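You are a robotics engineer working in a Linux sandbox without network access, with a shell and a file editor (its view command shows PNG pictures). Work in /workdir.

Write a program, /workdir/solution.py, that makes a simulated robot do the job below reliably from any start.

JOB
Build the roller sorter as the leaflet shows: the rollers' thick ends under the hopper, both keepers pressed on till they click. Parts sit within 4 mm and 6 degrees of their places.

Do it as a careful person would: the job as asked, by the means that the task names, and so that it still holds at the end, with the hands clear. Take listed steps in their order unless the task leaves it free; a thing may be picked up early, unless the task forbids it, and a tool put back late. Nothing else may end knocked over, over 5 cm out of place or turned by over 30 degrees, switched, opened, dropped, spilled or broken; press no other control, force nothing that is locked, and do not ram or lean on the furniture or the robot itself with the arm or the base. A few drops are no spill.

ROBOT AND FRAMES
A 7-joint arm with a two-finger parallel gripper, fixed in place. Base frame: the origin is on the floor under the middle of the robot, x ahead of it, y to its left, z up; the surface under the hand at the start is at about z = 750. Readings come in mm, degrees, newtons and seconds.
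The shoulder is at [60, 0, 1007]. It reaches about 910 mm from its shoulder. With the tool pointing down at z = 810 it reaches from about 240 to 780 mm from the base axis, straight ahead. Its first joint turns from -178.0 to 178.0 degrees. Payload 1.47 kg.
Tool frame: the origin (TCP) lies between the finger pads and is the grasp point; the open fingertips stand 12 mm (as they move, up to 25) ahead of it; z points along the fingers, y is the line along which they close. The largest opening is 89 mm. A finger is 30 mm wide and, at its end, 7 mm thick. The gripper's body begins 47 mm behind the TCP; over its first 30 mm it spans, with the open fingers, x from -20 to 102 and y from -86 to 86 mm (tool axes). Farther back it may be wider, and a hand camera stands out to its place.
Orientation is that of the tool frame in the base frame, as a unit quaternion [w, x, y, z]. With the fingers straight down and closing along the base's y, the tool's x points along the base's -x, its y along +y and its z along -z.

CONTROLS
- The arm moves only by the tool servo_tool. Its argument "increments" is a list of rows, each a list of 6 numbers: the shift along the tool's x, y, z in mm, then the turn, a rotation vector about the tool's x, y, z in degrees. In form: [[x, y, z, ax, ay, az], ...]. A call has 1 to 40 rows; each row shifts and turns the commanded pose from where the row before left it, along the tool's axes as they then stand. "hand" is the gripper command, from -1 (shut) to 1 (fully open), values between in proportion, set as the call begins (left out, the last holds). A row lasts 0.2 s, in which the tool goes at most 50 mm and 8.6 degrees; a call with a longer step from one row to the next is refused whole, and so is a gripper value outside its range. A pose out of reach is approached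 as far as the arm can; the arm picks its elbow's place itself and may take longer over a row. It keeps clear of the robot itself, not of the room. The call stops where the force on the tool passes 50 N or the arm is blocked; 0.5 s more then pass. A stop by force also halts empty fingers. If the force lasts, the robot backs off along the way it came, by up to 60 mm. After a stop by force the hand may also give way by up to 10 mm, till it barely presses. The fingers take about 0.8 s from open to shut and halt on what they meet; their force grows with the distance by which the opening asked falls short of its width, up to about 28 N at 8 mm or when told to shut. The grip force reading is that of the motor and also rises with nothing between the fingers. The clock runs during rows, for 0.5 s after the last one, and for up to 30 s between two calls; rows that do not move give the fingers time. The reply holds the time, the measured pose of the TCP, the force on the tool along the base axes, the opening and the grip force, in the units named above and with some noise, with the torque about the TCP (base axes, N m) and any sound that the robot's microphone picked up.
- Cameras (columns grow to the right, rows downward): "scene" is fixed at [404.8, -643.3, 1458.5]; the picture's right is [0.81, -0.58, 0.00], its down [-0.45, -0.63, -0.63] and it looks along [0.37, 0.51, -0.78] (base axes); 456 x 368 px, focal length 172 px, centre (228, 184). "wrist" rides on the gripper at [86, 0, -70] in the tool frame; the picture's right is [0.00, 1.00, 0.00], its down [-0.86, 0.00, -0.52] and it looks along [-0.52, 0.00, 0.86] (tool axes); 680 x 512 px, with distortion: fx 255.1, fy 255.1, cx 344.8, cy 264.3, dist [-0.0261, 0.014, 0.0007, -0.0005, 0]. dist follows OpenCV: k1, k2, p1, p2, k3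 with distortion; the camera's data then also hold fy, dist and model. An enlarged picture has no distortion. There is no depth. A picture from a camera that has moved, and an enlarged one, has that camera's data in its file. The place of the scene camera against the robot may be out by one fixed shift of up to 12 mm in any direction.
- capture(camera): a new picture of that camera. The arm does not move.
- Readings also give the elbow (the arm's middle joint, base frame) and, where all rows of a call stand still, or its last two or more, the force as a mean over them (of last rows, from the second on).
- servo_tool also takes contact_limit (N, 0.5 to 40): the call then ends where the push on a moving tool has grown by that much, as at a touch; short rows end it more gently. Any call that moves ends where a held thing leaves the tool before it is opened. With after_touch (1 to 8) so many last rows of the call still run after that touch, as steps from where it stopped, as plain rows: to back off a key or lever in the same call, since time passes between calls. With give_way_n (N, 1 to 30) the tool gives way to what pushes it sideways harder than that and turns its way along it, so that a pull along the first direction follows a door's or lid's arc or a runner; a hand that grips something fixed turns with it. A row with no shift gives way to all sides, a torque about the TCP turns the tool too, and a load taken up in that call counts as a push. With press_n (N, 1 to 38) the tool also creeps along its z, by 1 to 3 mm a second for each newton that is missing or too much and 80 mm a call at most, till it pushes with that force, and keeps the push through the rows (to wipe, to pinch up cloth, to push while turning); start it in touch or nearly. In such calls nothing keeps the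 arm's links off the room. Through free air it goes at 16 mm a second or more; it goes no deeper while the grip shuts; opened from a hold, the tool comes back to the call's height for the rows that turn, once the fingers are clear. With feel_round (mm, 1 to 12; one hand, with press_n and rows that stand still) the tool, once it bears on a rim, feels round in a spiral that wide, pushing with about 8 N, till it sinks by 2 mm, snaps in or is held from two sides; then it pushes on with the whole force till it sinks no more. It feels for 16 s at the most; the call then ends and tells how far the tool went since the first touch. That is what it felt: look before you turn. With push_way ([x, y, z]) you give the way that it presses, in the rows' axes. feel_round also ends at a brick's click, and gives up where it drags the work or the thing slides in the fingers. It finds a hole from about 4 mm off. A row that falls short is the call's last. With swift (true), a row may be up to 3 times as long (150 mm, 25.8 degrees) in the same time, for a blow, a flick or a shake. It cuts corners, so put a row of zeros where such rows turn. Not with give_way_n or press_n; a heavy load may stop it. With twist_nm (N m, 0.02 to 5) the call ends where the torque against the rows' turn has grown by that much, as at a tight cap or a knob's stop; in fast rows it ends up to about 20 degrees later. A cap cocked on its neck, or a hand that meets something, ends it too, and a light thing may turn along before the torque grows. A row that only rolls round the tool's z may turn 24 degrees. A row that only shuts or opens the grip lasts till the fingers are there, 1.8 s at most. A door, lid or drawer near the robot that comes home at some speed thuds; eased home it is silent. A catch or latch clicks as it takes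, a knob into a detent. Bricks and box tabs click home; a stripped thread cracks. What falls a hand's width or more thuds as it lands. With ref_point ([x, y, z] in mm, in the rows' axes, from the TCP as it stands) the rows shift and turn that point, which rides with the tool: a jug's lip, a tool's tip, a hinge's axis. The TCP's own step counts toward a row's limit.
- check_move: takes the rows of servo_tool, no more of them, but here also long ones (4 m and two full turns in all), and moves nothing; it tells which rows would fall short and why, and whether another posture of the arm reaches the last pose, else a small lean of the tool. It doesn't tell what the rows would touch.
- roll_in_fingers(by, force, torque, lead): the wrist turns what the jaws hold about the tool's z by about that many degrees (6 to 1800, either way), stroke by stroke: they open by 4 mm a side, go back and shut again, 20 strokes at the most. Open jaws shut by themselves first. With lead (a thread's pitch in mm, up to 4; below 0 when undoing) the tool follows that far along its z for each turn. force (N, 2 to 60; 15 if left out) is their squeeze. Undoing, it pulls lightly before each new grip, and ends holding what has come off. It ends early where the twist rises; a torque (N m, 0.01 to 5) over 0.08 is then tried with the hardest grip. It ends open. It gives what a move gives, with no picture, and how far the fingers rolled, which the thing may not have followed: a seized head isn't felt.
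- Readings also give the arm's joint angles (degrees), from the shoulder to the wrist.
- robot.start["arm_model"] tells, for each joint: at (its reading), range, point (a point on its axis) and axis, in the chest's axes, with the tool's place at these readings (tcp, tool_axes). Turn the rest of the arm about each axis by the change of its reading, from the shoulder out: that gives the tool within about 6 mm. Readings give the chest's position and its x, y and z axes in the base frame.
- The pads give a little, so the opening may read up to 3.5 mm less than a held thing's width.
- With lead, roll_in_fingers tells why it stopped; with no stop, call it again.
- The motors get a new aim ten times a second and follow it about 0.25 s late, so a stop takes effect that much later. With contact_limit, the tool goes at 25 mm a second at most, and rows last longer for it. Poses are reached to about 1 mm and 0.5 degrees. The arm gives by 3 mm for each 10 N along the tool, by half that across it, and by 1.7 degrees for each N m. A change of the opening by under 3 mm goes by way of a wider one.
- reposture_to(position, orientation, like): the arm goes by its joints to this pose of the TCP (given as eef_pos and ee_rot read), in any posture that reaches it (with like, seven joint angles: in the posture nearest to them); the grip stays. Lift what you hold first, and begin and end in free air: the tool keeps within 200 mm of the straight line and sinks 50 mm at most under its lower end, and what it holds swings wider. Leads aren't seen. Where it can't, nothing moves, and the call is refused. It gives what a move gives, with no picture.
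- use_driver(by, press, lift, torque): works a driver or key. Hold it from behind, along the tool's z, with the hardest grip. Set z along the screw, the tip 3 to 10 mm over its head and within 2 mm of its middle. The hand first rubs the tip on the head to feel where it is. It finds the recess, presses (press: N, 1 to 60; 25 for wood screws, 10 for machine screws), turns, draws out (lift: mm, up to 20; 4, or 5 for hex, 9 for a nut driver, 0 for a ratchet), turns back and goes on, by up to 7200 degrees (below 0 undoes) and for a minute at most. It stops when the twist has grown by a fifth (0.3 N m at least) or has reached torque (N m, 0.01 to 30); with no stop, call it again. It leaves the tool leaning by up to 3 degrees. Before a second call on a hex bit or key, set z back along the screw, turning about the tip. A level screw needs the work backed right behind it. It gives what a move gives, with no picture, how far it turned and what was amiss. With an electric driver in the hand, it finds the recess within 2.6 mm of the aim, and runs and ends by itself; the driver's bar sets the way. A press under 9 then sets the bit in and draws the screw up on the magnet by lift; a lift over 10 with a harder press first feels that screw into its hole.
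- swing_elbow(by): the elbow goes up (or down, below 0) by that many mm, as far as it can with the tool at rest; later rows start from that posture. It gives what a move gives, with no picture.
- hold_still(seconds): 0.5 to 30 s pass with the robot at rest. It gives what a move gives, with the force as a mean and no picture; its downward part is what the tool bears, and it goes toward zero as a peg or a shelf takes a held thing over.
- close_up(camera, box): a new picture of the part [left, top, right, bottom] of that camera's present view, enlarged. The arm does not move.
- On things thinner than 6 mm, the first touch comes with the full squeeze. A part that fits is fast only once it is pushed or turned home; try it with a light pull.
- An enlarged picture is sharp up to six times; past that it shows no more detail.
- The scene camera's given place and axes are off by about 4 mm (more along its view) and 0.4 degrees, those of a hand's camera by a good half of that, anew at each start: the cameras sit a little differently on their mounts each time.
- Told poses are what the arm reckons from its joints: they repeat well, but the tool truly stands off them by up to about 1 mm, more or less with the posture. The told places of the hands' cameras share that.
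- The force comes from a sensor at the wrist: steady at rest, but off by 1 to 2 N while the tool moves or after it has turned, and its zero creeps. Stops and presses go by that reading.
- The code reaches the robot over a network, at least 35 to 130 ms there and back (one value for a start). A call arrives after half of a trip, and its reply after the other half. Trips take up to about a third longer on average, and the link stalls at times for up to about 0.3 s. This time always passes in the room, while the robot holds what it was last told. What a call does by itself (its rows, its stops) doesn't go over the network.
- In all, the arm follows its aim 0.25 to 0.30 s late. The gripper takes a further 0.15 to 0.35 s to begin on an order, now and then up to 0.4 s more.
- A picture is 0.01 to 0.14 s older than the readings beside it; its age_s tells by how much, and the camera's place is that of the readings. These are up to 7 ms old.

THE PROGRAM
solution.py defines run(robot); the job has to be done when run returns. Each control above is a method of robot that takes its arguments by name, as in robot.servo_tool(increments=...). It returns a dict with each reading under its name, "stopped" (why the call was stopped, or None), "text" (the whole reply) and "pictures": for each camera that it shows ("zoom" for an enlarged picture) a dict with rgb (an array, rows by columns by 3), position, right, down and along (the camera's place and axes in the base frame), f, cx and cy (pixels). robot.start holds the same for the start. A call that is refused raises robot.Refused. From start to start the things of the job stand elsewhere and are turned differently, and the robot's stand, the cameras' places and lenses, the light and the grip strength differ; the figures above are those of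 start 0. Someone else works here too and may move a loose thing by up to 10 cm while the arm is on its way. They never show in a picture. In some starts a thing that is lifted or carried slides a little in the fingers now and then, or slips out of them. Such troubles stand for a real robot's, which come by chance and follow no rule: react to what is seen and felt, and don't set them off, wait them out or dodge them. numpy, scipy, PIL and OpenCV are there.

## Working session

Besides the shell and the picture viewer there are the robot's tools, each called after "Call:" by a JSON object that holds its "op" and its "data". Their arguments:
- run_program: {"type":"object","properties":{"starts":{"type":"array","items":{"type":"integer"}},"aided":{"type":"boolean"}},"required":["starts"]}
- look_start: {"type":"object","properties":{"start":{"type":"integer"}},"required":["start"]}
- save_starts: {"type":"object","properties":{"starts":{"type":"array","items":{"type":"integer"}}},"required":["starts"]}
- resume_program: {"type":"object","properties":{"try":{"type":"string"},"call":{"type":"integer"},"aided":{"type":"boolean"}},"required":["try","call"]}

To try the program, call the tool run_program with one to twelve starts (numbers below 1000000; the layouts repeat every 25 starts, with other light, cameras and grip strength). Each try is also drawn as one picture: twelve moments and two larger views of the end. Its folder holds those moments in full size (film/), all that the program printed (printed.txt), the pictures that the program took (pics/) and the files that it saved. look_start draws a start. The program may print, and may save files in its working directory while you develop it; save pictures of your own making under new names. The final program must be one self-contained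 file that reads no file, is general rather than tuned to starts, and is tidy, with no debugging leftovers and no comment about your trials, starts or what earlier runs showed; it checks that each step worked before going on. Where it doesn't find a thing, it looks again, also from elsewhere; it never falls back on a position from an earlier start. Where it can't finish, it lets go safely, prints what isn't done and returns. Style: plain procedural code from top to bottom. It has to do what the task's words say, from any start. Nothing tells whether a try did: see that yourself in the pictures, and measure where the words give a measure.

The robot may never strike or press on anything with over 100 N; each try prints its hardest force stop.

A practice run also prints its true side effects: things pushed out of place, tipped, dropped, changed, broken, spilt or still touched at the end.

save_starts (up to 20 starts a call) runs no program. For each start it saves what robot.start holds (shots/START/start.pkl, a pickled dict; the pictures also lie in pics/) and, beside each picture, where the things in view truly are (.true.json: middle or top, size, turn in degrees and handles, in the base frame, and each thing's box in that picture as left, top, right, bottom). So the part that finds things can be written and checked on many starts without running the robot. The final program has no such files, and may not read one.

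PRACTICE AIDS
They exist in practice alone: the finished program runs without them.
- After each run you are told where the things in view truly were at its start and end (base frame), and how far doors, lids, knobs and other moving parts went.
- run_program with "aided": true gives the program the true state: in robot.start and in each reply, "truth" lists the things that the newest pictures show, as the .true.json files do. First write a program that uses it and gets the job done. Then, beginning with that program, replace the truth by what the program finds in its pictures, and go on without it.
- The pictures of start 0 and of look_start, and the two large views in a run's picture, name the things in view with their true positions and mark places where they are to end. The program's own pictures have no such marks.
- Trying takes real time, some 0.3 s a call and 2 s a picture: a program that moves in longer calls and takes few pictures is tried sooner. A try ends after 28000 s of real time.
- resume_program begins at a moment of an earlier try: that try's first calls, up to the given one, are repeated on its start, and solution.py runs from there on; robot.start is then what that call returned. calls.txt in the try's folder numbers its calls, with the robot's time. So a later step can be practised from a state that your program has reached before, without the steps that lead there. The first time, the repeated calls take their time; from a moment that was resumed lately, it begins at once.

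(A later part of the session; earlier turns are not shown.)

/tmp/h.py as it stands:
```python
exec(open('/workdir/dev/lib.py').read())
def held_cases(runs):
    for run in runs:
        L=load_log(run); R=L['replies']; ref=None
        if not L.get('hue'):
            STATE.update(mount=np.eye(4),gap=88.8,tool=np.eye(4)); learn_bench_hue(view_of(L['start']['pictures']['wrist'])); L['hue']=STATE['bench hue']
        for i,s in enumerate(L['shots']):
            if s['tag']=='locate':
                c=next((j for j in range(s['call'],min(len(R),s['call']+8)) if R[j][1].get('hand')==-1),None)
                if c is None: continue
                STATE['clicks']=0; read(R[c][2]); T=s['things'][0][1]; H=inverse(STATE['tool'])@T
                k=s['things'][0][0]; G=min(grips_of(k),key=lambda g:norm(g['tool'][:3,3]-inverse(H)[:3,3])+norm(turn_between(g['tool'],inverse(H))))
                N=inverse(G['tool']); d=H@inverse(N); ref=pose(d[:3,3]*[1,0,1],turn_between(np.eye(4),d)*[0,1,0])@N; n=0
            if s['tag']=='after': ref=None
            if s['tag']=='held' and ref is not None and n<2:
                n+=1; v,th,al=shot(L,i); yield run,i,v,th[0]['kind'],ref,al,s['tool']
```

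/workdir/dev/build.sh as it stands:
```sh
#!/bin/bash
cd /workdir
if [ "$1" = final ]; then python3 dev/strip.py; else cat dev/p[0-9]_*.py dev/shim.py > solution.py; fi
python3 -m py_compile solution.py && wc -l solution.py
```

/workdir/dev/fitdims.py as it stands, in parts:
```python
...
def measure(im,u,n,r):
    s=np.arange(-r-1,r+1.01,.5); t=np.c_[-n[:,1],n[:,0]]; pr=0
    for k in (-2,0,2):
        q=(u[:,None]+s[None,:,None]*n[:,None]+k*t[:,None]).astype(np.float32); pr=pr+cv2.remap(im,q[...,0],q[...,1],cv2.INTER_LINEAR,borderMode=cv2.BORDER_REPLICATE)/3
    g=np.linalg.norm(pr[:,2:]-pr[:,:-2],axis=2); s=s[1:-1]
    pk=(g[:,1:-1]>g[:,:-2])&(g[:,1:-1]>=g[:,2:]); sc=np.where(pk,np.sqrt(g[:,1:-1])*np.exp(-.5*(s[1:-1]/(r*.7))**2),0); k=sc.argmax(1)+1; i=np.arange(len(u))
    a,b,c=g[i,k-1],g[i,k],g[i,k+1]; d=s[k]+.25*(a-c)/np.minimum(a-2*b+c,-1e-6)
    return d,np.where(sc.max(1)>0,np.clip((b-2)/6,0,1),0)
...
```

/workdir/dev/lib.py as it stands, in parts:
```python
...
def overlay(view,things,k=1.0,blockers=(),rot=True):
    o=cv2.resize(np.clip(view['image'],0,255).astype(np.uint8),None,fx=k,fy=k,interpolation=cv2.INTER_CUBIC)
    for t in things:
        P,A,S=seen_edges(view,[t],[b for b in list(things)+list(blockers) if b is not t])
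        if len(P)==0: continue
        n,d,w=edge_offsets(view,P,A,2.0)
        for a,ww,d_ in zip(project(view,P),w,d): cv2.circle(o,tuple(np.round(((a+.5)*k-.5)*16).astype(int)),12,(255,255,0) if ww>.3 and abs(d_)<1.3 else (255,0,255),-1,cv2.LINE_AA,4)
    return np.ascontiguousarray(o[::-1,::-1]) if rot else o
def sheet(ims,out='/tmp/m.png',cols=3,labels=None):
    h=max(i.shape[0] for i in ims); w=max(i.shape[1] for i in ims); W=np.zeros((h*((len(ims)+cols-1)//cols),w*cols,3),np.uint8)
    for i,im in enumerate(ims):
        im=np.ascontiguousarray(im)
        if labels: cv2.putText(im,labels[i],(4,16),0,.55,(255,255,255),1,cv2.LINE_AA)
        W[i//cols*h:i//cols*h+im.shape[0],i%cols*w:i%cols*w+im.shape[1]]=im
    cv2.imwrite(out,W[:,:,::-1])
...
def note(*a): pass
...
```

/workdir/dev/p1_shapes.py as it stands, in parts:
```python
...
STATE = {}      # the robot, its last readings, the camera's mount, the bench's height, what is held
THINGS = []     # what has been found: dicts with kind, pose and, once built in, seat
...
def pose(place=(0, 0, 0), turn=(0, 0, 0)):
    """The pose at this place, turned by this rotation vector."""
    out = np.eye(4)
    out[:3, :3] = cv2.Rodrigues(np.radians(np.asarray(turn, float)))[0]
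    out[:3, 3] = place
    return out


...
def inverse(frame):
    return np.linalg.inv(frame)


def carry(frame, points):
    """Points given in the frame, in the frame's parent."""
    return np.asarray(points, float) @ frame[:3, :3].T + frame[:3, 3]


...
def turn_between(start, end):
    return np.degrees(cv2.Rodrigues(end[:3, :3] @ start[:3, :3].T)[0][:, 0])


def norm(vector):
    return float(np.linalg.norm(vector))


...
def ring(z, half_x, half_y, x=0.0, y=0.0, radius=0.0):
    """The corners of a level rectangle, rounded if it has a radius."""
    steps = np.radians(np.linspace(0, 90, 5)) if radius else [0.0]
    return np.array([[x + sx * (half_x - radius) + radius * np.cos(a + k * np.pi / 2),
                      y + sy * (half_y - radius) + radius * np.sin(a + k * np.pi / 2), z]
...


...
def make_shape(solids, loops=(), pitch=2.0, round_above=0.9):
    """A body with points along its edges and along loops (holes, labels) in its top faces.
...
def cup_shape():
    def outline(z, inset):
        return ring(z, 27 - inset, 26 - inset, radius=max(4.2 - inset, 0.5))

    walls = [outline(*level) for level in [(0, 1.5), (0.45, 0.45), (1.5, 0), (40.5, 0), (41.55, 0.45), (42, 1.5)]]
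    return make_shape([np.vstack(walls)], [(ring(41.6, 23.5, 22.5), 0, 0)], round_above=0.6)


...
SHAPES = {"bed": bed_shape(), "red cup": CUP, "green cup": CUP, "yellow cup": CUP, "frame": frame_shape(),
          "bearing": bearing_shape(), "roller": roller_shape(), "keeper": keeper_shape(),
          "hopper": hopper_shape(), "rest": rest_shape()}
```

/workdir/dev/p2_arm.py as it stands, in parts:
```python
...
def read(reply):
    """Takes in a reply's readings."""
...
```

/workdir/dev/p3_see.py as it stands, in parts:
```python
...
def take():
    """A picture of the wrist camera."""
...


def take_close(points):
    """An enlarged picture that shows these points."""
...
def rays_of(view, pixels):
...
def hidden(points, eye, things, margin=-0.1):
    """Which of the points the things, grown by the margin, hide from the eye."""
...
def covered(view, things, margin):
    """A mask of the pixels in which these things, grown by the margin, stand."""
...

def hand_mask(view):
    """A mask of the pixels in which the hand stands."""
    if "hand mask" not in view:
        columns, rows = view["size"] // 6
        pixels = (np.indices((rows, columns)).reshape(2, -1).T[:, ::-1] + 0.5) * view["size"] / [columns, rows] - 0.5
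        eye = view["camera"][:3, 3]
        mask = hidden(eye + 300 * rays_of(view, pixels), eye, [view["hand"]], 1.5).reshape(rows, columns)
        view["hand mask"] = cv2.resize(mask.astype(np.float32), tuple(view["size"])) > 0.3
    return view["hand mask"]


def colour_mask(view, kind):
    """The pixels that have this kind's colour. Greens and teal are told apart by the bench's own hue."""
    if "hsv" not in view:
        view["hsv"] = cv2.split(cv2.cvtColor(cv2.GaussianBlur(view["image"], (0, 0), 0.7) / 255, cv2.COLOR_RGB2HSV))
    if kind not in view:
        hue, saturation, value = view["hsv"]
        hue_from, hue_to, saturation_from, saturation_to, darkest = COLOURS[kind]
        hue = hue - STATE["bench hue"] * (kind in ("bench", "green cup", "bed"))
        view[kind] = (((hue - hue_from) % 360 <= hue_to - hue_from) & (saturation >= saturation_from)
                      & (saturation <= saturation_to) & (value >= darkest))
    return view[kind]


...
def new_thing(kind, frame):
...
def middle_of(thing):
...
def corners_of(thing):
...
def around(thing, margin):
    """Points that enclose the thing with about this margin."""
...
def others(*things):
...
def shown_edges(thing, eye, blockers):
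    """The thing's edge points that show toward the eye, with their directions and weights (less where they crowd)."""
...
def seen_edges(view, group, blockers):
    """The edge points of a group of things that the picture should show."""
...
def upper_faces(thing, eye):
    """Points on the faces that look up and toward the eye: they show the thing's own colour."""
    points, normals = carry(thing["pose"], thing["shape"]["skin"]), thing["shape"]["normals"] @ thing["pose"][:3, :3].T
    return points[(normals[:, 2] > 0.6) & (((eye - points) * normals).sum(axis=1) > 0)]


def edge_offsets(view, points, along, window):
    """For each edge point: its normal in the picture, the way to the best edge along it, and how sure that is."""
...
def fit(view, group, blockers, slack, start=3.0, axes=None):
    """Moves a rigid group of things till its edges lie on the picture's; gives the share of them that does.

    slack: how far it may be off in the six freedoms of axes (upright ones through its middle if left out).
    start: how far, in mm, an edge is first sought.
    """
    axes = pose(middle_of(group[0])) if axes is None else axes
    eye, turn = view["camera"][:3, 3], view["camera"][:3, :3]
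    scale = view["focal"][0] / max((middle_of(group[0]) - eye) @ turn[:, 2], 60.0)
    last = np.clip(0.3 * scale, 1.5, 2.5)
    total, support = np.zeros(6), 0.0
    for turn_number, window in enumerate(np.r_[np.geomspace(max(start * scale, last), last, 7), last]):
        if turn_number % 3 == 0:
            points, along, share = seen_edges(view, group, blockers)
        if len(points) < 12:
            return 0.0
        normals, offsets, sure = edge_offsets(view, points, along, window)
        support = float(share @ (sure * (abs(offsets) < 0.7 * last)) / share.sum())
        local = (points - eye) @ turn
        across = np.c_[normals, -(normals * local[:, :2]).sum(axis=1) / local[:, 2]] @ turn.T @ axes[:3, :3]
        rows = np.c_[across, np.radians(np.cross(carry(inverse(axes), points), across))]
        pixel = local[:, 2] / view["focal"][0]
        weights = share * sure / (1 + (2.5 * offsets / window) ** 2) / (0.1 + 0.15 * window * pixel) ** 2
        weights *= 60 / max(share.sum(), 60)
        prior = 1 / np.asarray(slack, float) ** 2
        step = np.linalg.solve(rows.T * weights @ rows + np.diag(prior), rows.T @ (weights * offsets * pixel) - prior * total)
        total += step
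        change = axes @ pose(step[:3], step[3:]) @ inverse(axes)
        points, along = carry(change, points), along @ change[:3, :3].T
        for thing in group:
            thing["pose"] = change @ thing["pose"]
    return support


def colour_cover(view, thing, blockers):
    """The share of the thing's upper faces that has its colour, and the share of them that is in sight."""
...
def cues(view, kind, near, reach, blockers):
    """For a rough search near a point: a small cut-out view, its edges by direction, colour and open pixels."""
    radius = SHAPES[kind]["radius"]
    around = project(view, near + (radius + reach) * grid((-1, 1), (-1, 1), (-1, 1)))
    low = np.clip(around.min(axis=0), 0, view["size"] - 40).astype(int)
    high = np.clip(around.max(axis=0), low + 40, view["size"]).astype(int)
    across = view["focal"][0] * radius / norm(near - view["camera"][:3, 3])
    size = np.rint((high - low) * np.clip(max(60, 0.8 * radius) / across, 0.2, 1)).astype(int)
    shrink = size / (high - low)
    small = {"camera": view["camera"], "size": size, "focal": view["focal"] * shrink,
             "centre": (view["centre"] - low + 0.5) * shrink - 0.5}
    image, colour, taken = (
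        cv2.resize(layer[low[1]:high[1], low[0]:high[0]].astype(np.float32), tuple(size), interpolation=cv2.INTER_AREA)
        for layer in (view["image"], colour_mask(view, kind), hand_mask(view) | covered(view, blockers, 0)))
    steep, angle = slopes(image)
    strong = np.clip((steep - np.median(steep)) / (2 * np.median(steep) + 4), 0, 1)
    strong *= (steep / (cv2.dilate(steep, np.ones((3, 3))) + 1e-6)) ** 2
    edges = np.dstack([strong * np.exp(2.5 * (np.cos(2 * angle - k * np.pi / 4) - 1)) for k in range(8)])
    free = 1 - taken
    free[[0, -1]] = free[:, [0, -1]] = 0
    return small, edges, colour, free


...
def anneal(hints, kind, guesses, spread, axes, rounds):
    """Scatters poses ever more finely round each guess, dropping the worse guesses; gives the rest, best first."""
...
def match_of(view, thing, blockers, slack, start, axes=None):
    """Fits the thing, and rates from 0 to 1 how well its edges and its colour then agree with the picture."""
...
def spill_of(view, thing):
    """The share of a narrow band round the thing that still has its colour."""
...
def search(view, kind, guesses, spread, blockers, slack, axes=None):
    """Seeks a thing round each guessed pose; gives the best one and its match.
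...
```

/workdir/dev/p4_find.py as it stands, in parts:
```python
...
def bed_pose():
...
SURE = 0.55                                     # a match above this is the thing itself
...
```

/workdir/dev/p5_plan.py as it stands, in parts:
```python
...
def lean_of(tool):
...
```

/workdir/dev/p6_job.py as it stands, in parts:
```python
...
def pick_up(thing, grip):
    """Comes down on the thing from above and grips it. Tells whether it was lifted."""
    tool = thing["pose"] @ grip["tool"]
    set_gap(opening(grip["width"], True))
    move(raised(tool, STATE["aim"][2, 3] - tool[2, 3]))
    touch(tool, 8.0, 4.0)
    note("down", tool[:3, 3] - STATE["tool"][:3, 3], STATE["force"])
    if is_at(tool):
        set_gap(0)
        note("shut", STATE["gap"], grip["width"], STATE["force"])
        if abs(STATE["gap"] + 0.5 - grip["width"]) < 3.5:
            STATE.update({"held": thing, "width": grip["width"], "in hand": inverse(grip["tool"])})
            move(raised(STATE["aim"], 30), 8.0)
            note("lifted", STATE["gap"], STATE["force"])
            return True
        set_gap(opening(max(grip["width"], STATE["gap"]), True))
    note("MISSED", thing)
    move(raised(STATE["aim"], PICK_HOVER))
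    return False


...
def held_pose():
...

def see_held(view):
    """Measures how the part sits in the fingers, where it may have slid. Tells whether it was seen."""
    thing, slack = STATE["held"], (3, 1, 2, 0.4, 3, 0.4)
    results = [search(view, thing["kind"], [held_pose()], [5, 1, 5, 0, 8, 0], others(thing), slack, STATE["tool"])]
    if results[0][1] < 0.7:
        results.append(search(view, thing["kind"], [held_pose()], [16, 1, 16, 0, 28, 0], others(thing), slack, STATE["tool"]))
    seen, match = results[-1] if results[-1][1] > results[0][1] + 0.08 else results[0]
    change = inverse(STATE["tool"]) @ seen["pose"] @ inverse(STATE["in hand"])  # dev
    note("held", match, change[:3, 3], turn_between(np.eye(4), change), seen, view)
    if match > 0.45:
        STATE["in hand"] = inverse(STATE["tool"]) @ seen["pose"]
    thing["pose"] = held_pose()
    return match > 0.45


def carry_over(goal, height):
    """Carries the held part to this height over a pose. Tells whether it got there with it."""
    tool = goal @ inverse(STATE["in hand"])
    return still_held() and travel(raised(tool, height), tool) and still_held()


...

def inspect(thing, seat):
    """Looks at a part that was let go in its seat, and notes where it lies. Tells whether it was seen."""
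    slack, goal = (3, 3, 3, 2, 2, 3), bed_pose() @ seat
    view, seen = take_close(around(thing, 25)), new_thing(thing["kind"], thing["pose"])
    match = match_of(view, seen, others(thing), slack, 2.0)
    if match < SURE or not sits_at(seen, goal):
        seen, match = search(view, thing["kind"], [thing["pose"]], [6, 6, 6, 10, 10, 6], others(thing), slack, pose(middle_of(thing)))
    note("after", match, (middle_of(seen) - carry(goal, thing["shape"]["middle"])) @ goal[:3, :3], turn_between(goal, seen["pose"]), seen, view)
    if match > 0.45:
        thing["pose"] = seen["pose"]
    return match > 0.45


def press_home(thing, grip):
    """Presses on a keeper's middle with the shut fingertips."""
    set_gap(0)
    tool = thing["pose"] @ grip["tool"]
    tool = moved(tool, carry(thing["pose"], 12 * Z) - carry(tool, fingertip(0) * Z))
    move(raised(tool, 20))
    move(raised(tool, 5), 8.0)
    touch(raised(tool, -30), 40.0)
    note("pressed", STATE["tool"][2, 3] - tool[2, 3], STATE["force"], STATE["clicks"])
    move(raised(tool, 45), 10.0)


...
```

View /tmp/m.png

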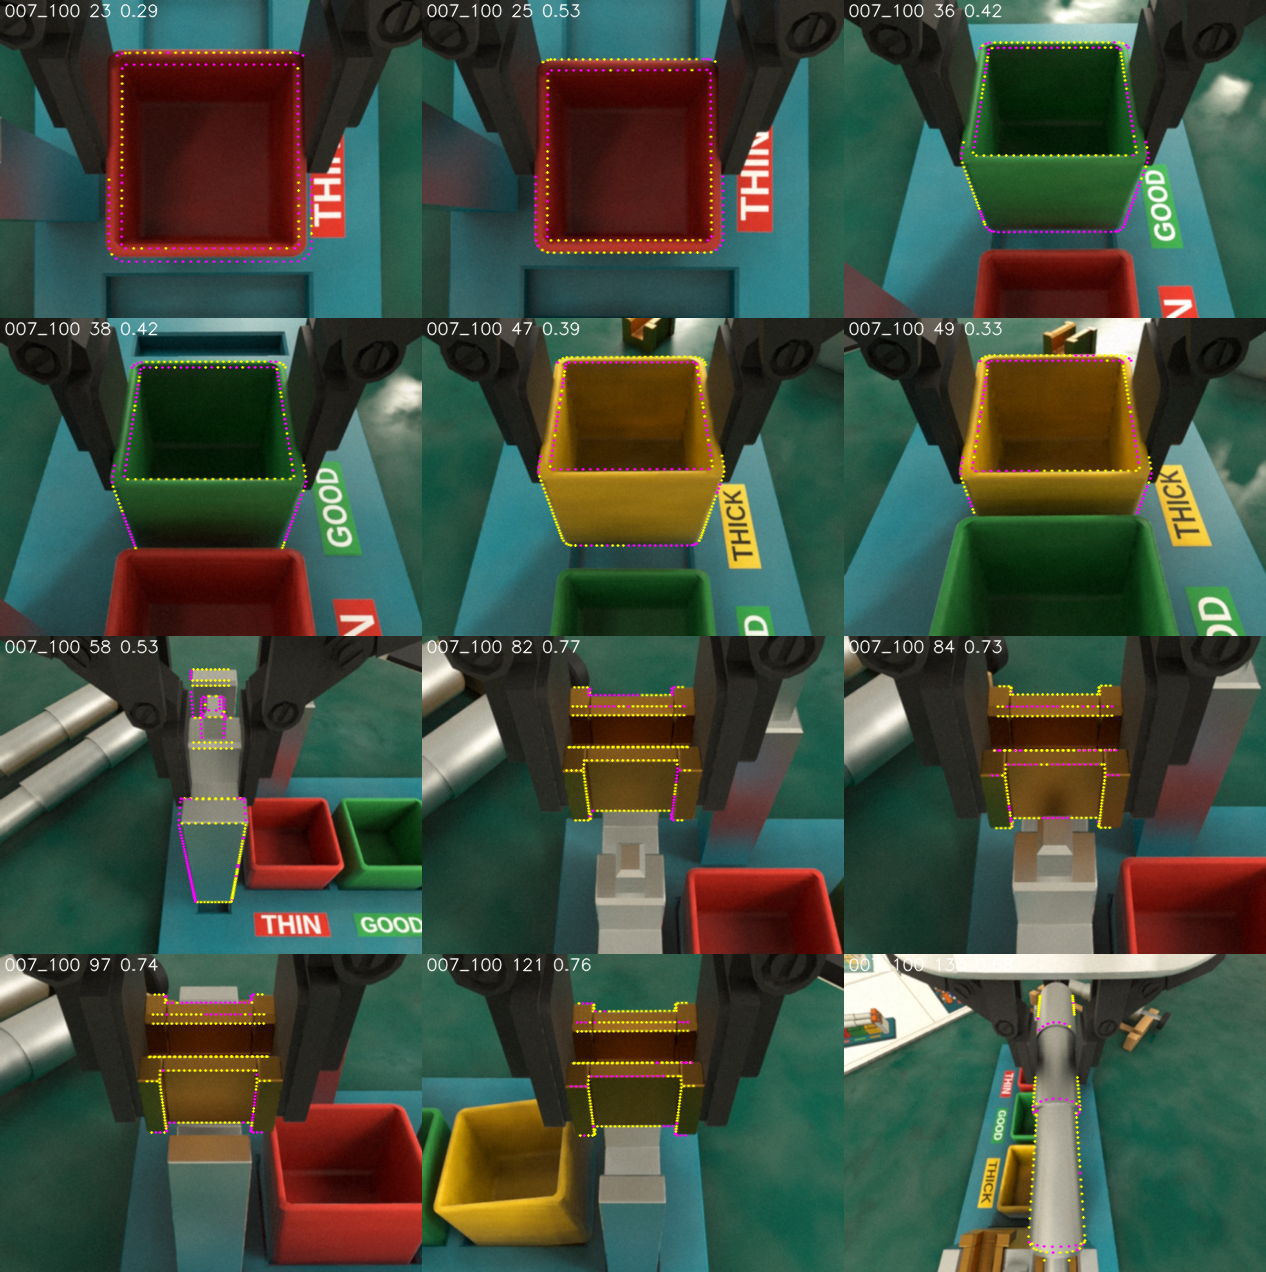

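```bash
cd /workdir; export OMP_NUM_THREADS=1; cat > /tmp/t5.py <<'E'
exec(open('/tmp/h.py').read())
C=[c for c in held_cases(['007_100','008_125','008_126','008_128']) if 'cup' in c[3]]
def mk(hx,hy,h,r,rc,rb,w,zi,tap):
    def outline(z, inset): return ring(z, hx - inset, hy - inset, radius=max(rc - inset, 0.5))
    walls = [outline(*level) for level in [(0, rb+tap), (0.29 * rb, 0.29 * rb+tap), (rb, tap), (h - r, 0), (h - 0.29 * r, 0.29 * r), (h, r)]]
    return make_shape([np.vstack(walls)], [(ring(zi,27-w,26-w),0,0)], round_above=0.6)
def score(p):
    S=mk(*p); tot=[]
    for run,i,v,k,ref,al,tool in C:
        t={'kind':k,'shape':S,'pose':tool@ref}; fit(v,[t],al,(.15,.4,.15,.1,.15,.1),1.2,tool)
        P,A,sh=seen_edges(v,[t],al); sc=v['focal'][0]/norm(middle_of(t)-v['camera'][:3,3])
        n,d,w=edge_offsets(v,P,A,1.0*sc); tot.append(sh@(w*np.exp(-(d/sc/.45)**2))/sh.sum())
    return np.mean(tot)
p=np.array([27,26,42,1.5,4.2,1.5,3.5,41.6,0.]); st=np.array([.2,.2,.3,.5,.7,.5,.25,.4,.2]); best=score(p); print(best)
for it in range(4):
    for j in range(len(p)):
        for s in (1,-1):
            q=p.copy(); q[j]+=s*st[j]; v=score(q)
            if v>best+.001: best,p=v,q; break
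    print(p,round(best,3),flush=True)
E
timeout 560 python3 -u /tmp/t5.py
```

```text
0.5899751393761059
[26.8  25.8  42.    1.5   4.2   2.    3.25 41.6   0.  ] 0.653
[27.  25.8 42.   1.5  4.2  2.5  3.  41.6  0. ] 0.689
[27.  25.8 42.   1.5  4.2  2.5  3.  41.6  0. ] 0.689
[27.  25.8 42.   1.5  4.2  2.5  3.  41.6  0. ] 0.689
```

```bash
cd /workdir; export OMP_NUM_THREADS=1; python3 - <<'E'
def sub(f,a,b):
    s=open(f).read(); assert s.count(a)==1,(f,a,s.count(a)); open(f,'w').write(s.replace(a,b))
sub('dev/p1_shapes.py','''[(ring(41.6, 23.5, 22.5), 0, 0)]''','''[(ring(41.6, 24, 23), 0, 0)]''')
sub('dev/p1_shapes.py','''[(0, 1.5), (0.45, 0.45), (1.5, 0), (40.5, 0)''','''[(0, 2.4), (0.7, 0.7), (2.4, 0), (40.5, 0)''')
sub('dev/p1_shapes.py','''26 - inset, radius''','''25.85 - inset, radius''')
f='dev/p3_see.py'
sub(f,'''    total, support = np.zeros(6), 0.0
    for turn_number, window in enumerate(np.r_[np.geomspace(max(start * scale, last), last, 7), last]):
        if turn_number % 3 == 0:
''','''    total = np.zeros(6)
    for number, window in enumerate(np.geomspace(max(start * scale, last), last, 7)):
        if number % 3 == 0:
''')
sub(f,'''        support = float(share @ (sure * (abs(offsets) < 0.7 * last)) / share.sum())
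''','')
sub(f,'''            thing["pose"] = change @ thing["pose"]
    return support
''','''            thing["pose"] = change @ thing["pose"]
    window = np.clip(0.8 * scale, 1.5, 4.0)
    _, offsets, sure = edge_offsets(view, points, along, window)
    return float(share @ (sure * np.clip(2 - 2 * abs(offsets) / window, 0, 1)) / share.sum())
''')
f='dev/p6_job.py'
s=open(f).read(); i=s.index('def see_held'); j=s.index('def carry_over')
s=s[:i]+'''def measure(view, kind, expected, tight, spreads, axes):
    """Measures a thing that is expected at a pose; gives it and its match.

    It is taken to be there, within the tight slack, unless a search over the spreads finds a clearly better match.
    """
    blockers = [thing for thing in others(STATE["held"]) if thing["kind"] != kind or norm(thing["pose"][:3, 3] - expected[:3, 3]) > 15]
    best = new_thing(kind, expected)
    match = match_of(view, best, blockers, tight, 1.2, axes)
    for spread in spreads:
        if match - spill_of(view, best) < 0.8:
            found, again = search(view, kind, [expected], spread, blockers, np.maximum(tight, np.divide(spread, 4)), axes)
            if again - spill_of(view, found) > match - spill_of(view, best) + 0.12:
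                best, match = found, again
    return best, match


def see_held(view):
    """Measures how the part sits in the fingers, where it may have slid. Tells whether it was seen."""
    thing = STATE["held"]
    seen, match = measure(view, thing["kind"], held_pose(), (0.15, 0.4, 0.15, 0.1, 0.15, 0.1),
                          [(5, 0, 5, 0, 8, 0), (15, 0, 15, 0, 25, 0)], STATE["tool"])
    change = inverse(STATE["tool"]) @ seen["pose"] @ inverse(STATE["in hand"])  # dev
    note("held" if norm(change[:3, 3]) + norm(turn_between(np.eye(4), change)) < 2 else "SLID", match, change[:3, 3], turn_between(np.eye(4), change), seen, view)
    if match > SURE:
        STATE["in hand"] = inverse(STATE["tool"]) @ seen["pose"]
    thing["pose"] = held_pose()
    return match > SURE


'''+s[j:]
s=s.replace('''            STATE.update({"held": thing, "width": grip["width"], "in hand": inverse(grip["tool"])})
''','''            off = inverse(STATE["tool"]) @ tool
            in_hand = pose(off[:3, 3] * [1, 0, 1], turn_between(np.eye(4), off) * Y) @ inverse(grip["tool"])
            STATE.update({"held": thing, "width": grip["width"], "in hand": in_hand})
''')
i=s.index('def inspect'); j=s.index('def press_home')
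s=s[:i]+'''def inspect(thing, seat):
    """Looks at a part that was let go in its seat, and notes where it lies. Tells whether it was seen."""
    goal, view = bed_pose() @ seat, take_close(around(thing, 25))
    seen, match = measure(view, thing["kind"], thing["pose"], (0.5, 0.5, 0.3, 0.3, 0.3, 0.5),
                          [(4, 4, 4, 6, 6, 4), (10, 10, 10, 20, 20, 10)], pose(middle_of(thing)))
    note("after", match, (middle_of(seen) - carry(goal, thing["shape"]["middle"])) @ goal[:3, :3], turn_between(goal, seen["pose"]), seen, view)
    if match > SURE:
        thing["pose"] = seen["pose"]
    return match > SURE


'''+s[j:]
open(f,'w').write(s)
E
sed -i "s/if s\['tag'\]=='held' and/if s['tag'] in ('held','SLID') and/" /tmp/h.py
cat > /tmp/t4.py <<'E'
exec(open('/tmp/h.py').read())
ims=[];lab=[]; rng=np.random.default_rng(0)
for run,i,v,k,ref,al,tool in held_cases(sys.argv[1:]):
    out=f'{run} #{i} {k:10s} l{lean_of(tool):2.0f}'; THINGS[:]=al; STATE.update(tool=tool)
    for j,amp in enumerate([0,2,5,12]):
        p=rng.uniform(-1,1,6)*[1,0,1,0,1.6,0]*amp; STATE['held']=new_thing(k,tool); STATE['in hand']=pose(p[:3],p[3:])@ref
        t,m=measure(v,k,held_pose(),(0.15, 0.4, 0.15, 0.1, 0.15, 0.1),[(5, 0, 5, 0, 8, 0), (15, 0, 15, 0, 25, 0)],tool)
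        if j==0: t0=t; e=corners_of(t)-carry(tool@ref,t['shape']['corners'])
        else: e=corners_of(t)-corners_of(t0)
        e=abs(e[:,:2]).max(); out+=f' | {m:.2f} {e:4.1f}'+('*' if e>1.5 else ' ')
        if e>2 or m<.6: ims.append(overlay(v,[t],.62,al)); lab.append(f'{run} {i} {m:.2f} {e:.1f} a{amp}')
    print(out,flush=True)
if ims: sheet(ims[:12],labels=lab)
E
(python3 /tmp/t4.py 007_100 008_125 > /tmp/o1 &  python3 /tmp/t4.py 008_126 008_128 >/tmp/o2; wait); cat /tmp/o1 /tmp/o2
```

```text
007_100 #23 red cup    l30 | 0.77  0.8  | 0.71  5.9* | 0.54  3.9* | 0.70  2.3*
007_100 #25 red cup    l30 | 0.74  0.1  | 0.83  0.6  | 0.77  2.2* | 0.79  0.6 
007_100 #36 green cup  l 0 | 0.81  0.6  | 0.68  1.1  | 0.54  3.2* | 0.36  3.5*
007_100 #38 green cup  l 0 | 0.74  0.5  | 0.51  2.3* | 0.73  2.6* | 0.20 22.4*
007_100 #47 yellow cup l 0 | 0.93  0.7  | 0.91  0.6  | 0.65  2.8* | 0.58  4.5*
007_100 #49 yellow cup l12 | 0.78  0.3  | 0.71  2.2* | 0.78  0.4  | 0.78  0.4 
007_100 #58 frame      l 0 | 0.96  1.1  | 0.96  0.0  | 0.96  0.0  | 0.95  0.1 
007_100 #60 frame      l 1 | 0.97  0.5  | 0.97  0.0  | 0.97  0.0  | 0.97  0.0 
007_100 #71 frame      l 1 | 0.96  0.6  | 0.81  1.9* | 0.96  0.1  | 0.96  0.1 
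007_100 #73 frame      l 1 | 0.95  0.8  | 0.96  0.3  | 0.96  0.3  | 0.50  2.6*
007_100 #82 bearing    l 0 | 0.89  0.5  | 0.90  0.8  | 0.92  0.6  | 0.90  0.8 
007_100 #84 bearing    l 1 | 0.89  0.1  | 0.81  1.6* | 0.90  0.4  | 0.89  0.2 
007_100 #95 bearing    l 0 | 0.89  0.7  | 0.90  0.6  | 0.90  0.8  | 0.74  1.4 
007_100 #97 bearing    l11 | 0.92  0.1  | 0.93  1.3  | 0.91  0.9  | 0.53  8.7*
007_100 #108 bearing    l 1 | 0.96  0.4  | 0.95  0.2  | 0.97  0.3  | 0.97  0.3 
007_100 #110 bearing    l 4 | 0.97  0.4  | 0.93  0.7  | 0.94  0.7  | 0.97  0.1 
007_100 #121 bearing    l 1 | 0.95  0.4  | 0.95  0.5  | 0.95  0.4  | 0.91  0.7 
007_100 #123 bearing    l 0 | 0.96  0.3  | 0.94  0.2  | 0.95  0.3  | 0.56  1.5 
007_100 #130 roller     l 0 | 0.71  0.5  | 0.75  0.3  | 0.72  2.9* | 0.75  4.6*
007_100 #132 roller     l 0 | 0.93  1.5  | 0.87  0.4  | 0.93  0.0  | 0.23  9.3*
008_125 #25 red cup    l30 | 0.75  0.1  | 0.83  0.6  | 0.85  0.5  | 0.53  6.8*
008_125 #27 red cup    l26 | 0.92  0.5  | 0.89  0.7  | 0.92  0.6  | 0.81  1.6*
008_126 #26 red cup    l45 | 0.60  0.4  | 1.00  1.8* | 0.54 11.6* | 0.56 10.9*
008_126 #28 red cup    l42 | 0.66  0.8  | 0.64  1.0  | 0.55  2.2* | 0.71  3.2*
008_128 #26 red cup    l30 | 0.93  0.8  | 0.95  1.7* | 0.65 16.5* | 0.51  8.7*
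008_128 #28 red cup    l30 | 0.91  0.7  | 0.96  0.8  | 0.92  5.0* | 0.65  3.6*
008_128 #35 green cup  l 0 | 0.81  0.4  | 0.70  1.2  | 0.49  4.3* | 0.17 26.4*
008_128 #37 green cup  l 1 | 0.86  0.2  | 0.86  0.5  | 0.68  5.9* | 0.45 18.4*
008_128 #44 yellow cup l 0 | 0.85  0.9  | 0.66  1.1  | 0.80  1.3  | 0.64  4.3*
008_128 #46 yellow cup l 0 | 0.87  0.5  | 0.72  1.4  | 0.88  0.3  | 0.71  2.5*
008_128 #53 frame      l 0 | 0.98  0.4  | 0.84  3.0* | 0.98  0.1  | 0.98  0.5 
008_128 #55 frame      l 0 | 0.99  0.5  | 0.91  1.3  | 0.99  0.1  | 0.99  0.1 
008_128 #62 frame      l 0 | 0.98  0.6  | 0.99  0.2  | 0.99  0.2  | 0.99  0.2 
008_128 #64 frame      l 0 | 0.99  0.2  | 0.99  0.1  | 0.99  0.1  | 0.99  0.1 
008_128 #71 bearing    l 0 | 0.99  0.2  | 1.00  0.9  | 0.98  0.3  | 0.84  5.3*
008_128 #73 bearing    l 1 | 0.98  0.1  | 0.81  0.7  | 0.86  0.8  | 0.87  0.9 
008_128 #80 bearing    l 0 | 1.00  0.4  | 0.99  0.3  | 1.00  0.7  | 1.00  0.6 
008_128 #82 bearing    l 1 | 0.99  0.5  | 0.89  2.6* | 0.90  2.6* | 1.00  0.2 
```

```bash
cd /workdir; export OMP_NUM_THREADS=1; cat > /tmp/t4.py <<'E'
exec(open('/tmp/h.py').read())
if os.environ.get('V'): exec(open(os.environ['V']).read())
SP=globals().get('SP',[(5, 1, 5, 0, 8, 0), (15, 1, 15, 0, 25, 0)])
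ims=[];lab=[]; rng=np.random.default_rng(0); res={}; t00=time.time()
for run,i,v,k,ref,al,tool in held_cases(sys.argv[1:]):
    out=f'{run} #{i} {k:10s} l{lean_of(tool):2.0f}'; THINGS[:]=al; STATE.update(tool=tool)
    for j,amp in enumerate([0,2,5,12]):
        p=rng.uniform(-1,1,6)*[1,0,1,0,1.6,0]*amp; STATE['held']=new_thing(k,tool); STATE['in hand']=pose(p[:3],p[3:])@ref
        t,m=measure(v,k,held_pose(),(0.15, 0.4, 0.15, 0.1, 0.15, 0.1),SP,tool)
        low=t['shape']['corners'][t['shape']['corners'][:,2]<2.5]
        if j==0: t0=t; e=carry(t['pose'],low)-carry(tool@ref,low)
        else: e=carry(t['pose'],low)-carry(t0['pose'],low)
        e=abs(e[:,:2]).max(); out+=f' | {m:.2f} {e:4.1f}'+('*' if e>1.5 else ' '); res.setdefault((k.split()[-1],amp),[]).append(e>1.5)
        if e>2 or m<.6: ims.append(overlay(v,[t],.62,al)); lab.append(f'{run} {i} {m:.2f} {e:.1f} a{amp}')
    if os.environ.get('P'): print(out,flush=True)
print(os.environ.get('V'),{k:f'{sum(r)}/{len(r)}' for k,r in res.items()},round(time.time()-t00))
if ims: sheet(ims[:12],labels=lab)
E
cat > /tmp/v1.py <<'E'
pass
E
cat > /tmp/v2.py <<'E'
def upper_faces(thing, eye):
    points, normals = carry(thing["pose"], thing["shape"]["skin"]), thing["shape"]["normals"] @ thing["pose"][:3, :3].T
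    least = 0.6 if thing["kind"] in ("frame", "roller", "bearing") else -0.3
    return points[(normals[:, 2] > least) & (((eye - points) * normals).sum(axis=1) > 0)]
def rough_scores(small, edges, colour, free, thing, changes, dice):
    eye = small["camera"][:3, 3]
    points, along, share = shown_edges(thing, eye, [])
    few = dice.permutation(len(points))[:140]
    aside = np.cross(along, points - eye)
    aside *= 2.0 / np.linalg.norm(aside, axis=1)[:, None]
    beside = np.vstack([points + aside, points - aside])
    beside = beside[~hidden(eye + 3 * (beside - eye), eye, [thing])]
    inside = dice.permutation(upper_faces(thing, eye))[:60]
    spots = np.vstack([points[few], (points + along)[few], inside, dice.permutation(beside)[:60]])
    to_camera = (inverse(small["camera"]) @ changes)[:, :3].transpose(1, 0, 2).reshape(-1, 4)
    x, y, z = (to_camera @ np.c_[spots, np.ones(len(spots))].T).astype(np.float32).reshape(3, len(changes), -1)
    columns, rows = (part / np.maximum(z, 1) * float(small["focal"][k]) + float(small["centre"][k] + 0.5)
                     for k, part in enumerate((x, y)))
    width, height = small["size"]
    cells = np.clip(rows, 0, height - 1).astype(int) * width + np.clip(columns, 0, width - 1).astype(int)
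    counted, count = free.take(cells), len(few)
    across, down = (part[:, count:2 * count] - part[:, :count] for part in (columns, rows))
    direction = (np.arctan2(across, -down) * (8 / np.pi) + 8.5).astype(int) & 7
    on_edges = (counted[:, :count] * edges.take(8 * cells[:, :count] + direction)) @ share[few]
    on_edges /= 0.7 * counted[:, :count] @ share[few] + 0.3 * share[few].sum() + 1e-6
    coloured = counted * colour.take(cells)
    on_colour, spill = (coloured[:, part].sum(axis=1) / (counted[:, part].sum(axis=1) + 2)
                        for part in (slice(2 * count, 2 * count + len(inside)), slice(2 * count + len(inside), None)))
    return (0.05 + on_edges) * (0.1 + on_colour) * (1.2 - spill)
E
R="007_100 008_125 008_126 008_128"; (V=/tmp/v1.py python3 /tmp/t4.py $R & V=/tmp/v2.py python3 /tmp/t4.py $R; wait)
```

```text
/tmp/v1.py {('cup', 0): '0/16', ('cup', 2): '3/16', ('cup', 5): '10/16', ('cup', 12): '12/16', ('frame', 0): '0/8', ('frame', 2): '1/8', ('frame', 5): '0/8', ('frame', 12): '0/8', ('bearing', 0): '0/12', ('bearing', 2): '3/12', ('bearing', 5): '1/12', ('bearing', 12): '2/12', ('roller', 0): '2/2', ('roller', 2): '0/2', ('roller', 5): '0/2', ('roller', 12): '2/2'} 56
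/tmp/v2.py {('cup', 0): '1/16', ('cup', 2): '2/16', ('cup', 5): '8/16', ('cup', 12): '13/16', ('frame', 0): '0/8', ('frame', 2): '1/8', ('frame', 5): '0/8', ('frame', 12): '0/8', ('bearing', 0): '0/12', ('bearing', 2): '3/12', ('bearing', 5): '0/12', ('bearing', 12): '2/12', ('roller', 0): '2/2', ('roller', 2): '0/2', ('roller', 5): '0/2', ('roller', 12): '2/2'} 61
```

```bash
cd /workdir; export OMP_NUM_THREADS=1; cat > /tmp/t6.py <<'E'
exec(open('/tmp/h.py').read())
exec(open('/tmp/v2.py').read())
rng=np.random.default_rng(1); ims=[]
for run,i,v,k,ref,al,tool in held_cases(['008_128']):
    if 'cup' not in k or i not in (26,35,44): continue
    t0=new_thing(k,tool@ref); m0=match_of(v,t0,al,(0.15, 0.4, 0.15, 0.1, 0.15, 0.1),1.2,tool)
    g=tool@pose([4,0,-3],[0,5,0])@ref
    hints=cues(v,k,carry(g,SHAPES[k]['middle']),7.5,al); small,edges,colour,free=hints
    soft=cv2.GaussianBlur(edges,(0,0),.56)
    sc=lambda T: rough_scores(small,soft,colour,free,new_thing(k,T),np.eye(4)[None],np.random.default_rng(0))[0]
    print(i,k,'true',round(m0,2),round(sc(t0['pose']),3),small['size'])
    for T in anneal(hints,k,[g],(5,1,5,0,8,0),tool,6):
        d=inverse(tool)@T@inverse(t0['pose'])@tool; t=new_thing(k,T); m=match_of(v,t,al,(1.25,.4,1.25,.1,2,.1),1.4,tool); d2=inverse(tool)@t['pose']@inverse(t0['pose'])@tool
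        print('   ',round(sc(T),3),d[:3,3],turn_between(np.eye(4),d)[1].round(1),'->',round(m,2),d2[:3,3],turn_between(np.eye(4),d2)[1].round(1))
    im=np.dstack([edges.max(2)*255,colour*100,(1-free)*150]).astype(np.uint8); ims.append(cv2.resize(im,None,fx=1.7,fy=1.7)[::-1,::-1])
sheet(ims)
E
python3 /tmp/t6.py
```

```text
26 red cup true 0.84 0.006 [192 145]
    0.018 [  0.11  -0.12 -10.9 ] 5.4 -> 0.58 [  0.84  -0.11 -10.25] 3.5
    0.018 [-0.43 -0.1  -9.41] 0.6 -> 0.57 [ 2.26 -0.07 -9.64] -2.9
    0.006 [ 7.81 -0.08 -2.14] 8.8 -> 0.25 [ 8.1  -0.08 -2.78] 9.1
    0.006 [ 7.14  0.4  -1.46] 9.0 -> 0.23 [ 6.7   0.21 -1.77] 11.3
35 green cup true 0.84 0.006 [219 165]
    0.032 [ -0.79  -0.16 -11.08] 7.9 -> 0.25 [ -2.59  -0.   -10.18] 7.8
    0.024 [ 2.15 -1.15 -9.47] 2.3 -> 0.4 [ 2.2  -1.21 -9.26] 2.4
    0.006 [ 5.24 -1.16 -1.98] -0.9 -> 0.45 [ 3.21 -0.69 -1.39] -0.7
    0.006 [ 6.51 -0.7  -2.53] -1.0 -> 0.33 [ 5.27 -0.2  -2.89] -0.5
44 yellow cup true 0.85 0.006 [223 168]
    0.006 [ 3.3  -0.59 -3.2 ] 4.7 -> 0.43 [ 2.91 -0.58 -2.25] 2.0
    0.006 [ 4.38 -1.05 -8.07] 9.7 -> 0.32 [ 3.5  -0.86 -7.54] 10.0
    0.006 [ 4.07 -0.13 -3.04] 9.8 -> 0.23 [ 4.69  0.04 -4.02] 10.2
    0.006 [ 6.54 -1.52 -1.22] 10.5 -> 0.36 [ 7.07 -1.16 -1.2 ] 10.9
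```

View /tmp/m.png

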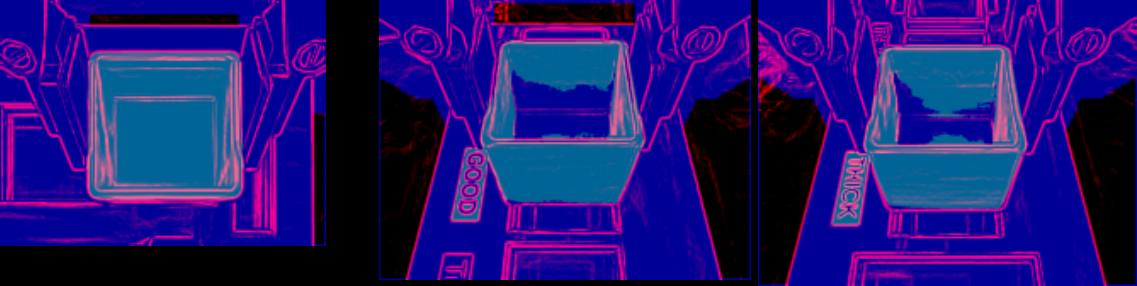

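```bash
cd /workdir; export OMP_NUM_THREADS=1; python3 - <<'E'
def sub(f,a,b):
    s=open(f).read(); assert s.count(a)==1,(f,a,s.count(a)); open(f,'w').write(s.replace(a,b))
f='dev/p3_see.py'
s=open(f).read(); i=s.index('def hand_mask'); j=s.index('def colour_mask')
s=s[:i]+'''def in_front(view, things, depth, margin):
    """A mask of the pixels in which these things, grown by the margin, stand nearer than this depth."""
    columns, rows = view["size"] // 6
    pixels = (np.indices((rows, columns)).reshape(2, -1).T[:, ::-1] + 0.5) * view["size"] / [columns, rows] - 0.5
    eye = view["camera"][:3, 3]
    mask = hidden(eye + depth * rays_of(view, pixels), eye, things, margin).reshape(rows, columns)
    return cv2.resize(mask.astype(np.float32), tuple(view["size"])) > 0.3


def hand_mask(view):
    if "hand mask" not in view:
        view["hand mask"] = in_front(view, [view["hand"]], 300, 1.5)
    return view["hand mask"]


'''+s[j:]
open(f,'w').write(s)
sub(f,'''    image, colour, taken = (
        cv2.resize(layer[low[1]:high[1], low[0]:high[0]].astype(np.float32), tuple(size), interpolation=cv2.INTER_AREA)
        for layer in (view["image"], colour_mask(view, kind), hand_mask(view) | covered(view, blockers, 0)))
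''','''    depth = (near - view["camera"][:3, 3]) @ view["camera"][:3, 2]
    alike = [thing for thing in blockers if thing["kind"] == kind and "seat" not in thing]
    taken = hand_mask(view) | in_front(view, blockers, depth - min(radius / 3, 15), 0) | covered(view, alike, 0)
    image, colour, taken = (
        cv2.resize(layer[low[1]:high[1], low[0]:high[0]].astype(np.float32), tuple(size), interpolation=cv2.INTER_AREA)
        for layer in (view["image"], colour_mask(view, kind), taken))
''')
E
R="007_100 008_125 008_126 008_128"; (V=/tmp/v1.py python3 /tmp/t4.py $R & P=1 V=/tmp/v2.py python3 /tmp/t4.py $R | grep -E '\*|tmp'; wait)
```

```text
/tmp/v1.py {('cup', 0): '1/16', ('cup', 2): '2/16', ('cup', 5): '2/16', ('cup', 12): '5/16', ('frame', 0): '0/8', ('frame', 2): '1/8', ('frame', 5): '0/8', ('frame', 12): '0/8', ('bearing', 0): '0/12', ('bearing', 2): '2/12', ('bearing', 5): '0/12', ('bearing', 12): '1/12', ('roller', 0): '1/2', ('roller', 2): '0/2', ('roller', 5): '1/2', ('roller', 12): '2/2'} 52
007_100 #23 red cup    l30 | 0.89  0.9  | 0.89  0.1  | 0.89  0.4  | 0.75  2.0*
007_100 #49 yellow cup l12 | 0.78  0.3  | 0.71  2.2* | 0.72  1.3  | 0.78  0.4 
007_100 #71 frame      l 1 | 0.96  0.5  | 0.81  1.9* | 0.96  0.1  | 0.96  0.1 
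007_100 #84 bearing    l 1 | 0.89  0.1  | 0.81  1.6* | 0.90  0.5  | 0.90  0.1 
007_100 #97 bearing    l11 | 0.92  0.1  | 0.94  0.9  | 0.77  0.5  | 0.40  2.9*
007_100 #130 roller     l 0 | 0.71  0.5  | 0.83  1.8* | 0.62  1.9* | 0.85  2.2*
008_125 #25 red cup    l30 | 0.96  1.4  | 0.96  0.1  | 0.96  0.0  | 0.85  1.9*
008_125 #27 red cup    l26 | 0.92  0.5  | 0.89  0.7  | 0.94  0.8  | 0.86  2.3*
008_128 #26 red cup    l30 | 0.84  0.8  | 0.90  0.7  | 0.97  1.7* | 0.96  0.7 
008_128 #28 red cup    l30 | 0.84  0.7  | 0.95  1.6* | 0.95  1.6* | 0.87  6.3*
008_128 #71 bearing    l 0 | 0.99  0.2  | 0.95  1.7* | 1.00  0.1  | 1.00  0.1 
008_128 #80 bearing    l 0 | 1.00  0.4  | 0.91  1.7* | 1.00  0.4  | 1.00  0.3 
/tmp/v2.py {('cup', 0): '0/16', ('cup', 2): '2/16', ('cup', 5): '2/16', ('cup', 12): '4/16', ('frame', 0): '0/8', ('frame', 2): '1/8', ('frame', 5): '0/8', ('frame', 12): '0/8', ('bearing', 0): '0/12', ('bearing', 2): '3/12', ('bearing', 5): '0/12', ('bearing', 12): '1/12', ('roller', 0): '0/2', ('roller', 2): '1/2', ('roller', 5): '1/2', ('roller', 12): '1/2'} 67
```

```bash
cd /workdir; export OMP_NUM_THREADS=1; python3 - <<'E'
def sub(f,a,b):
    s=open(f).read(); assert s.count(a)==1,(f,a,s.count(a)); open(f,'w').write(s.replace(a,b))
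f='dev/p3_see.py'
sub(f,'''    """Points on the faces that look up and toward the eye: they show the thing's own colour."""
    points, normals = carry(thing["pose"], thing["shape"]["skin"]), thing["shape"]["normals"] @ thing["pose"][:3, :3].T
    return points[(normals[:, 2] > 0.6) & (((eye - points) * normals).sum(axis=1) > 0)]
''','''    """Points on the faces that show the thing's own colour to the eye; metal mirrors the bench in its sides."""
    points, normals = carry(thing["pose"], thing["shape"]["skin"]), thing["shape"]["normals"] @ thing["pose"][:3, :3].T
    least = -0.3 if thing["kind"].split()[-1] in ("cup", "keeper", "hopper") else 0.6
    return points[(normals[:, 2] > least) & (((eye - points) * normals).sum(axis=1) > 0)]
''')
f='dev/p6_job.py'
sub(f,'''    for spread in spreads:
        if match - spill_of(view, best) < 0.8:
            found, again = search(view, kind, [expected], spread, blockers, np.maximum(tight, np.divide(spread, 4)), axes)
            if again - spill_of(view, found) > match - spill_of(view, best) + 0.12:
                best, match = found, again
''','''    for spread, enough in zip(spreads, (0.92, 0.75)):
        if match < enough:
            slack = np.maximum(tight, np.divide(spreads[0], 4))
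            found, _ = search(view, kind, [expected], spread, blockers, slack, axes)
            again = match_of(view, found, blockers, slack, 1.2, axes)
            if again - spill_of(view, found) > match - spill_of(view, best) + 0.1:
                best, match = found, again
''')
sub(f,"[(5, 0, 5, 0, 8, 0), (15, 0, 15, 0, 25, 0)]","[(5, 1, 5, 0, 8, 0), (15, 1, 15, 0, 25, 0)]")
E
R="007_100 008_125 008_126 008_128"; (P=1 V=/tmp/v1.py python3 /tmp/t4.py $R | grep -E '\*|tmp' & timeout 500 python3 /tmp/t1.py 0 3; wait)
```

```text
frame 10 10 match [0.93 0.94 0.97] cover [0.98 0.99 0.99] t 0.34
bearing 20 20 match [0.86 0.92 0.96] cover [0.95 0.95 0.97] t 0.35
keeper 10 10 match [0.65 0.77 0.81] cover [0.73 0.74 0.89] t 0.33
hopper 5 5 match [0.98 0.98 0.98] cover [0.93 0.94 0.95] t 0.42
yellow cup 5 5 match [0.93 0.95 0.99] cover [0.96 0.96 1.  ] t 0.28
roller 10 10 match [0.84 0.85 0.89] cover [0.85 0.85 0.86] t 1.12
red cup 5 5 match [0.91 0.96 0.99] cover [0.94 0.96 0.99] t 0.31
bed 5 5 match [0.69 0.81 0.86] cover [0.91 0.92 0.92] t 0.62
green cup 5 5 match [0.81 0.9  0.96] cover [0.99 0.99 1.  ] t 0.29
007_100 #23 red cup    l30 | 0.89  0.9  | 0.88  0.1  | 0.73  1.0  | 0.86  1.6*
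007_100 #38 green cup  l 0 | 0.79  1.6* | 0.80  0.0  | 0.79  0.0  | 0.79  0.0 
007_100 #49 yellow cup l12 | 0.78  0.3  | 0.71  2.2* | 0.78  0.3  | 0.78  0.3 
007_100 #97 bearing    l11 | 0.92  0.1  | 0.94  0.9  | 0.77  0.4  | 0.40  1.9*
007_100 #108 bearing    l 1 | 0.96  0.4  | 0.95  0.2  | 0.97  0.2  | 0.79  4.2*
007_100 #123 bearing    l 0 | 0.96  0.3  | 0.96  0.3  | 0.95  0.3  | 0.64  4.3*
007_100 #130 roller     l 0 | 0.92  1.6* | 0.76  1.1  | 0.64  2.6* | 0.76  3.2*
007_100 #132 roller     l 0 | 0.76  0.4  | 0.76  0.8  | 0.93  1.1  | 0.41 11.9*
008_125 #25 red cup    l30 | 0.96  1.4  | 0.96  0.0  | 0.96  0.0  | 0.76  2.5*
008_125 #27 red cup    l26 | 0.92  0.5  | 0.89  0.7  | 0.94  1.0  | 0.87  2.3*
008_128 #26 red cup    l30 | 0.84  0.8  | 0.90  0.7  | 0.95  1.7* | 0.87  0.1 
008_128 #28 red cup    l30 | 0.84  0.7  | 0.94  1.6* | 0.88  0.6  | 0.80  6.7*
008_128 #71 bearing    l 0 | 0.99  0.2  | 0.95  1.7* | 1.00  0.1  | 1.00  0.0 
008_128 #80 bearing    l 0 | 1.00  0.4  | 0.91  1.7* | 1.00  0.3  | 1.00  0.3 
/tmp/v1.py {('cup', 0): '1/16', ('cup', 2): '2/16', ('cup', 5): '1/16', ('cup', 12): '4/16', ('frame', 0): '0/8', ('frame', 2): '0/8', ('frame', 5): '0/8', ('frame', 12): '0/8', ('bearing', 0): '0/12', ('bearing', 2): '2/12', ('bearing', 5): '0/12', ('bearing', 12): '3/12', ('roller', 0): '1/2', ('roller', 2): '0/2', ('roller', 5): '1/2', ('roller', 12): '2/2'} 48
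```

```bash
cd /workdir; dev/build.sh
```

```text
1679 solution.py
```

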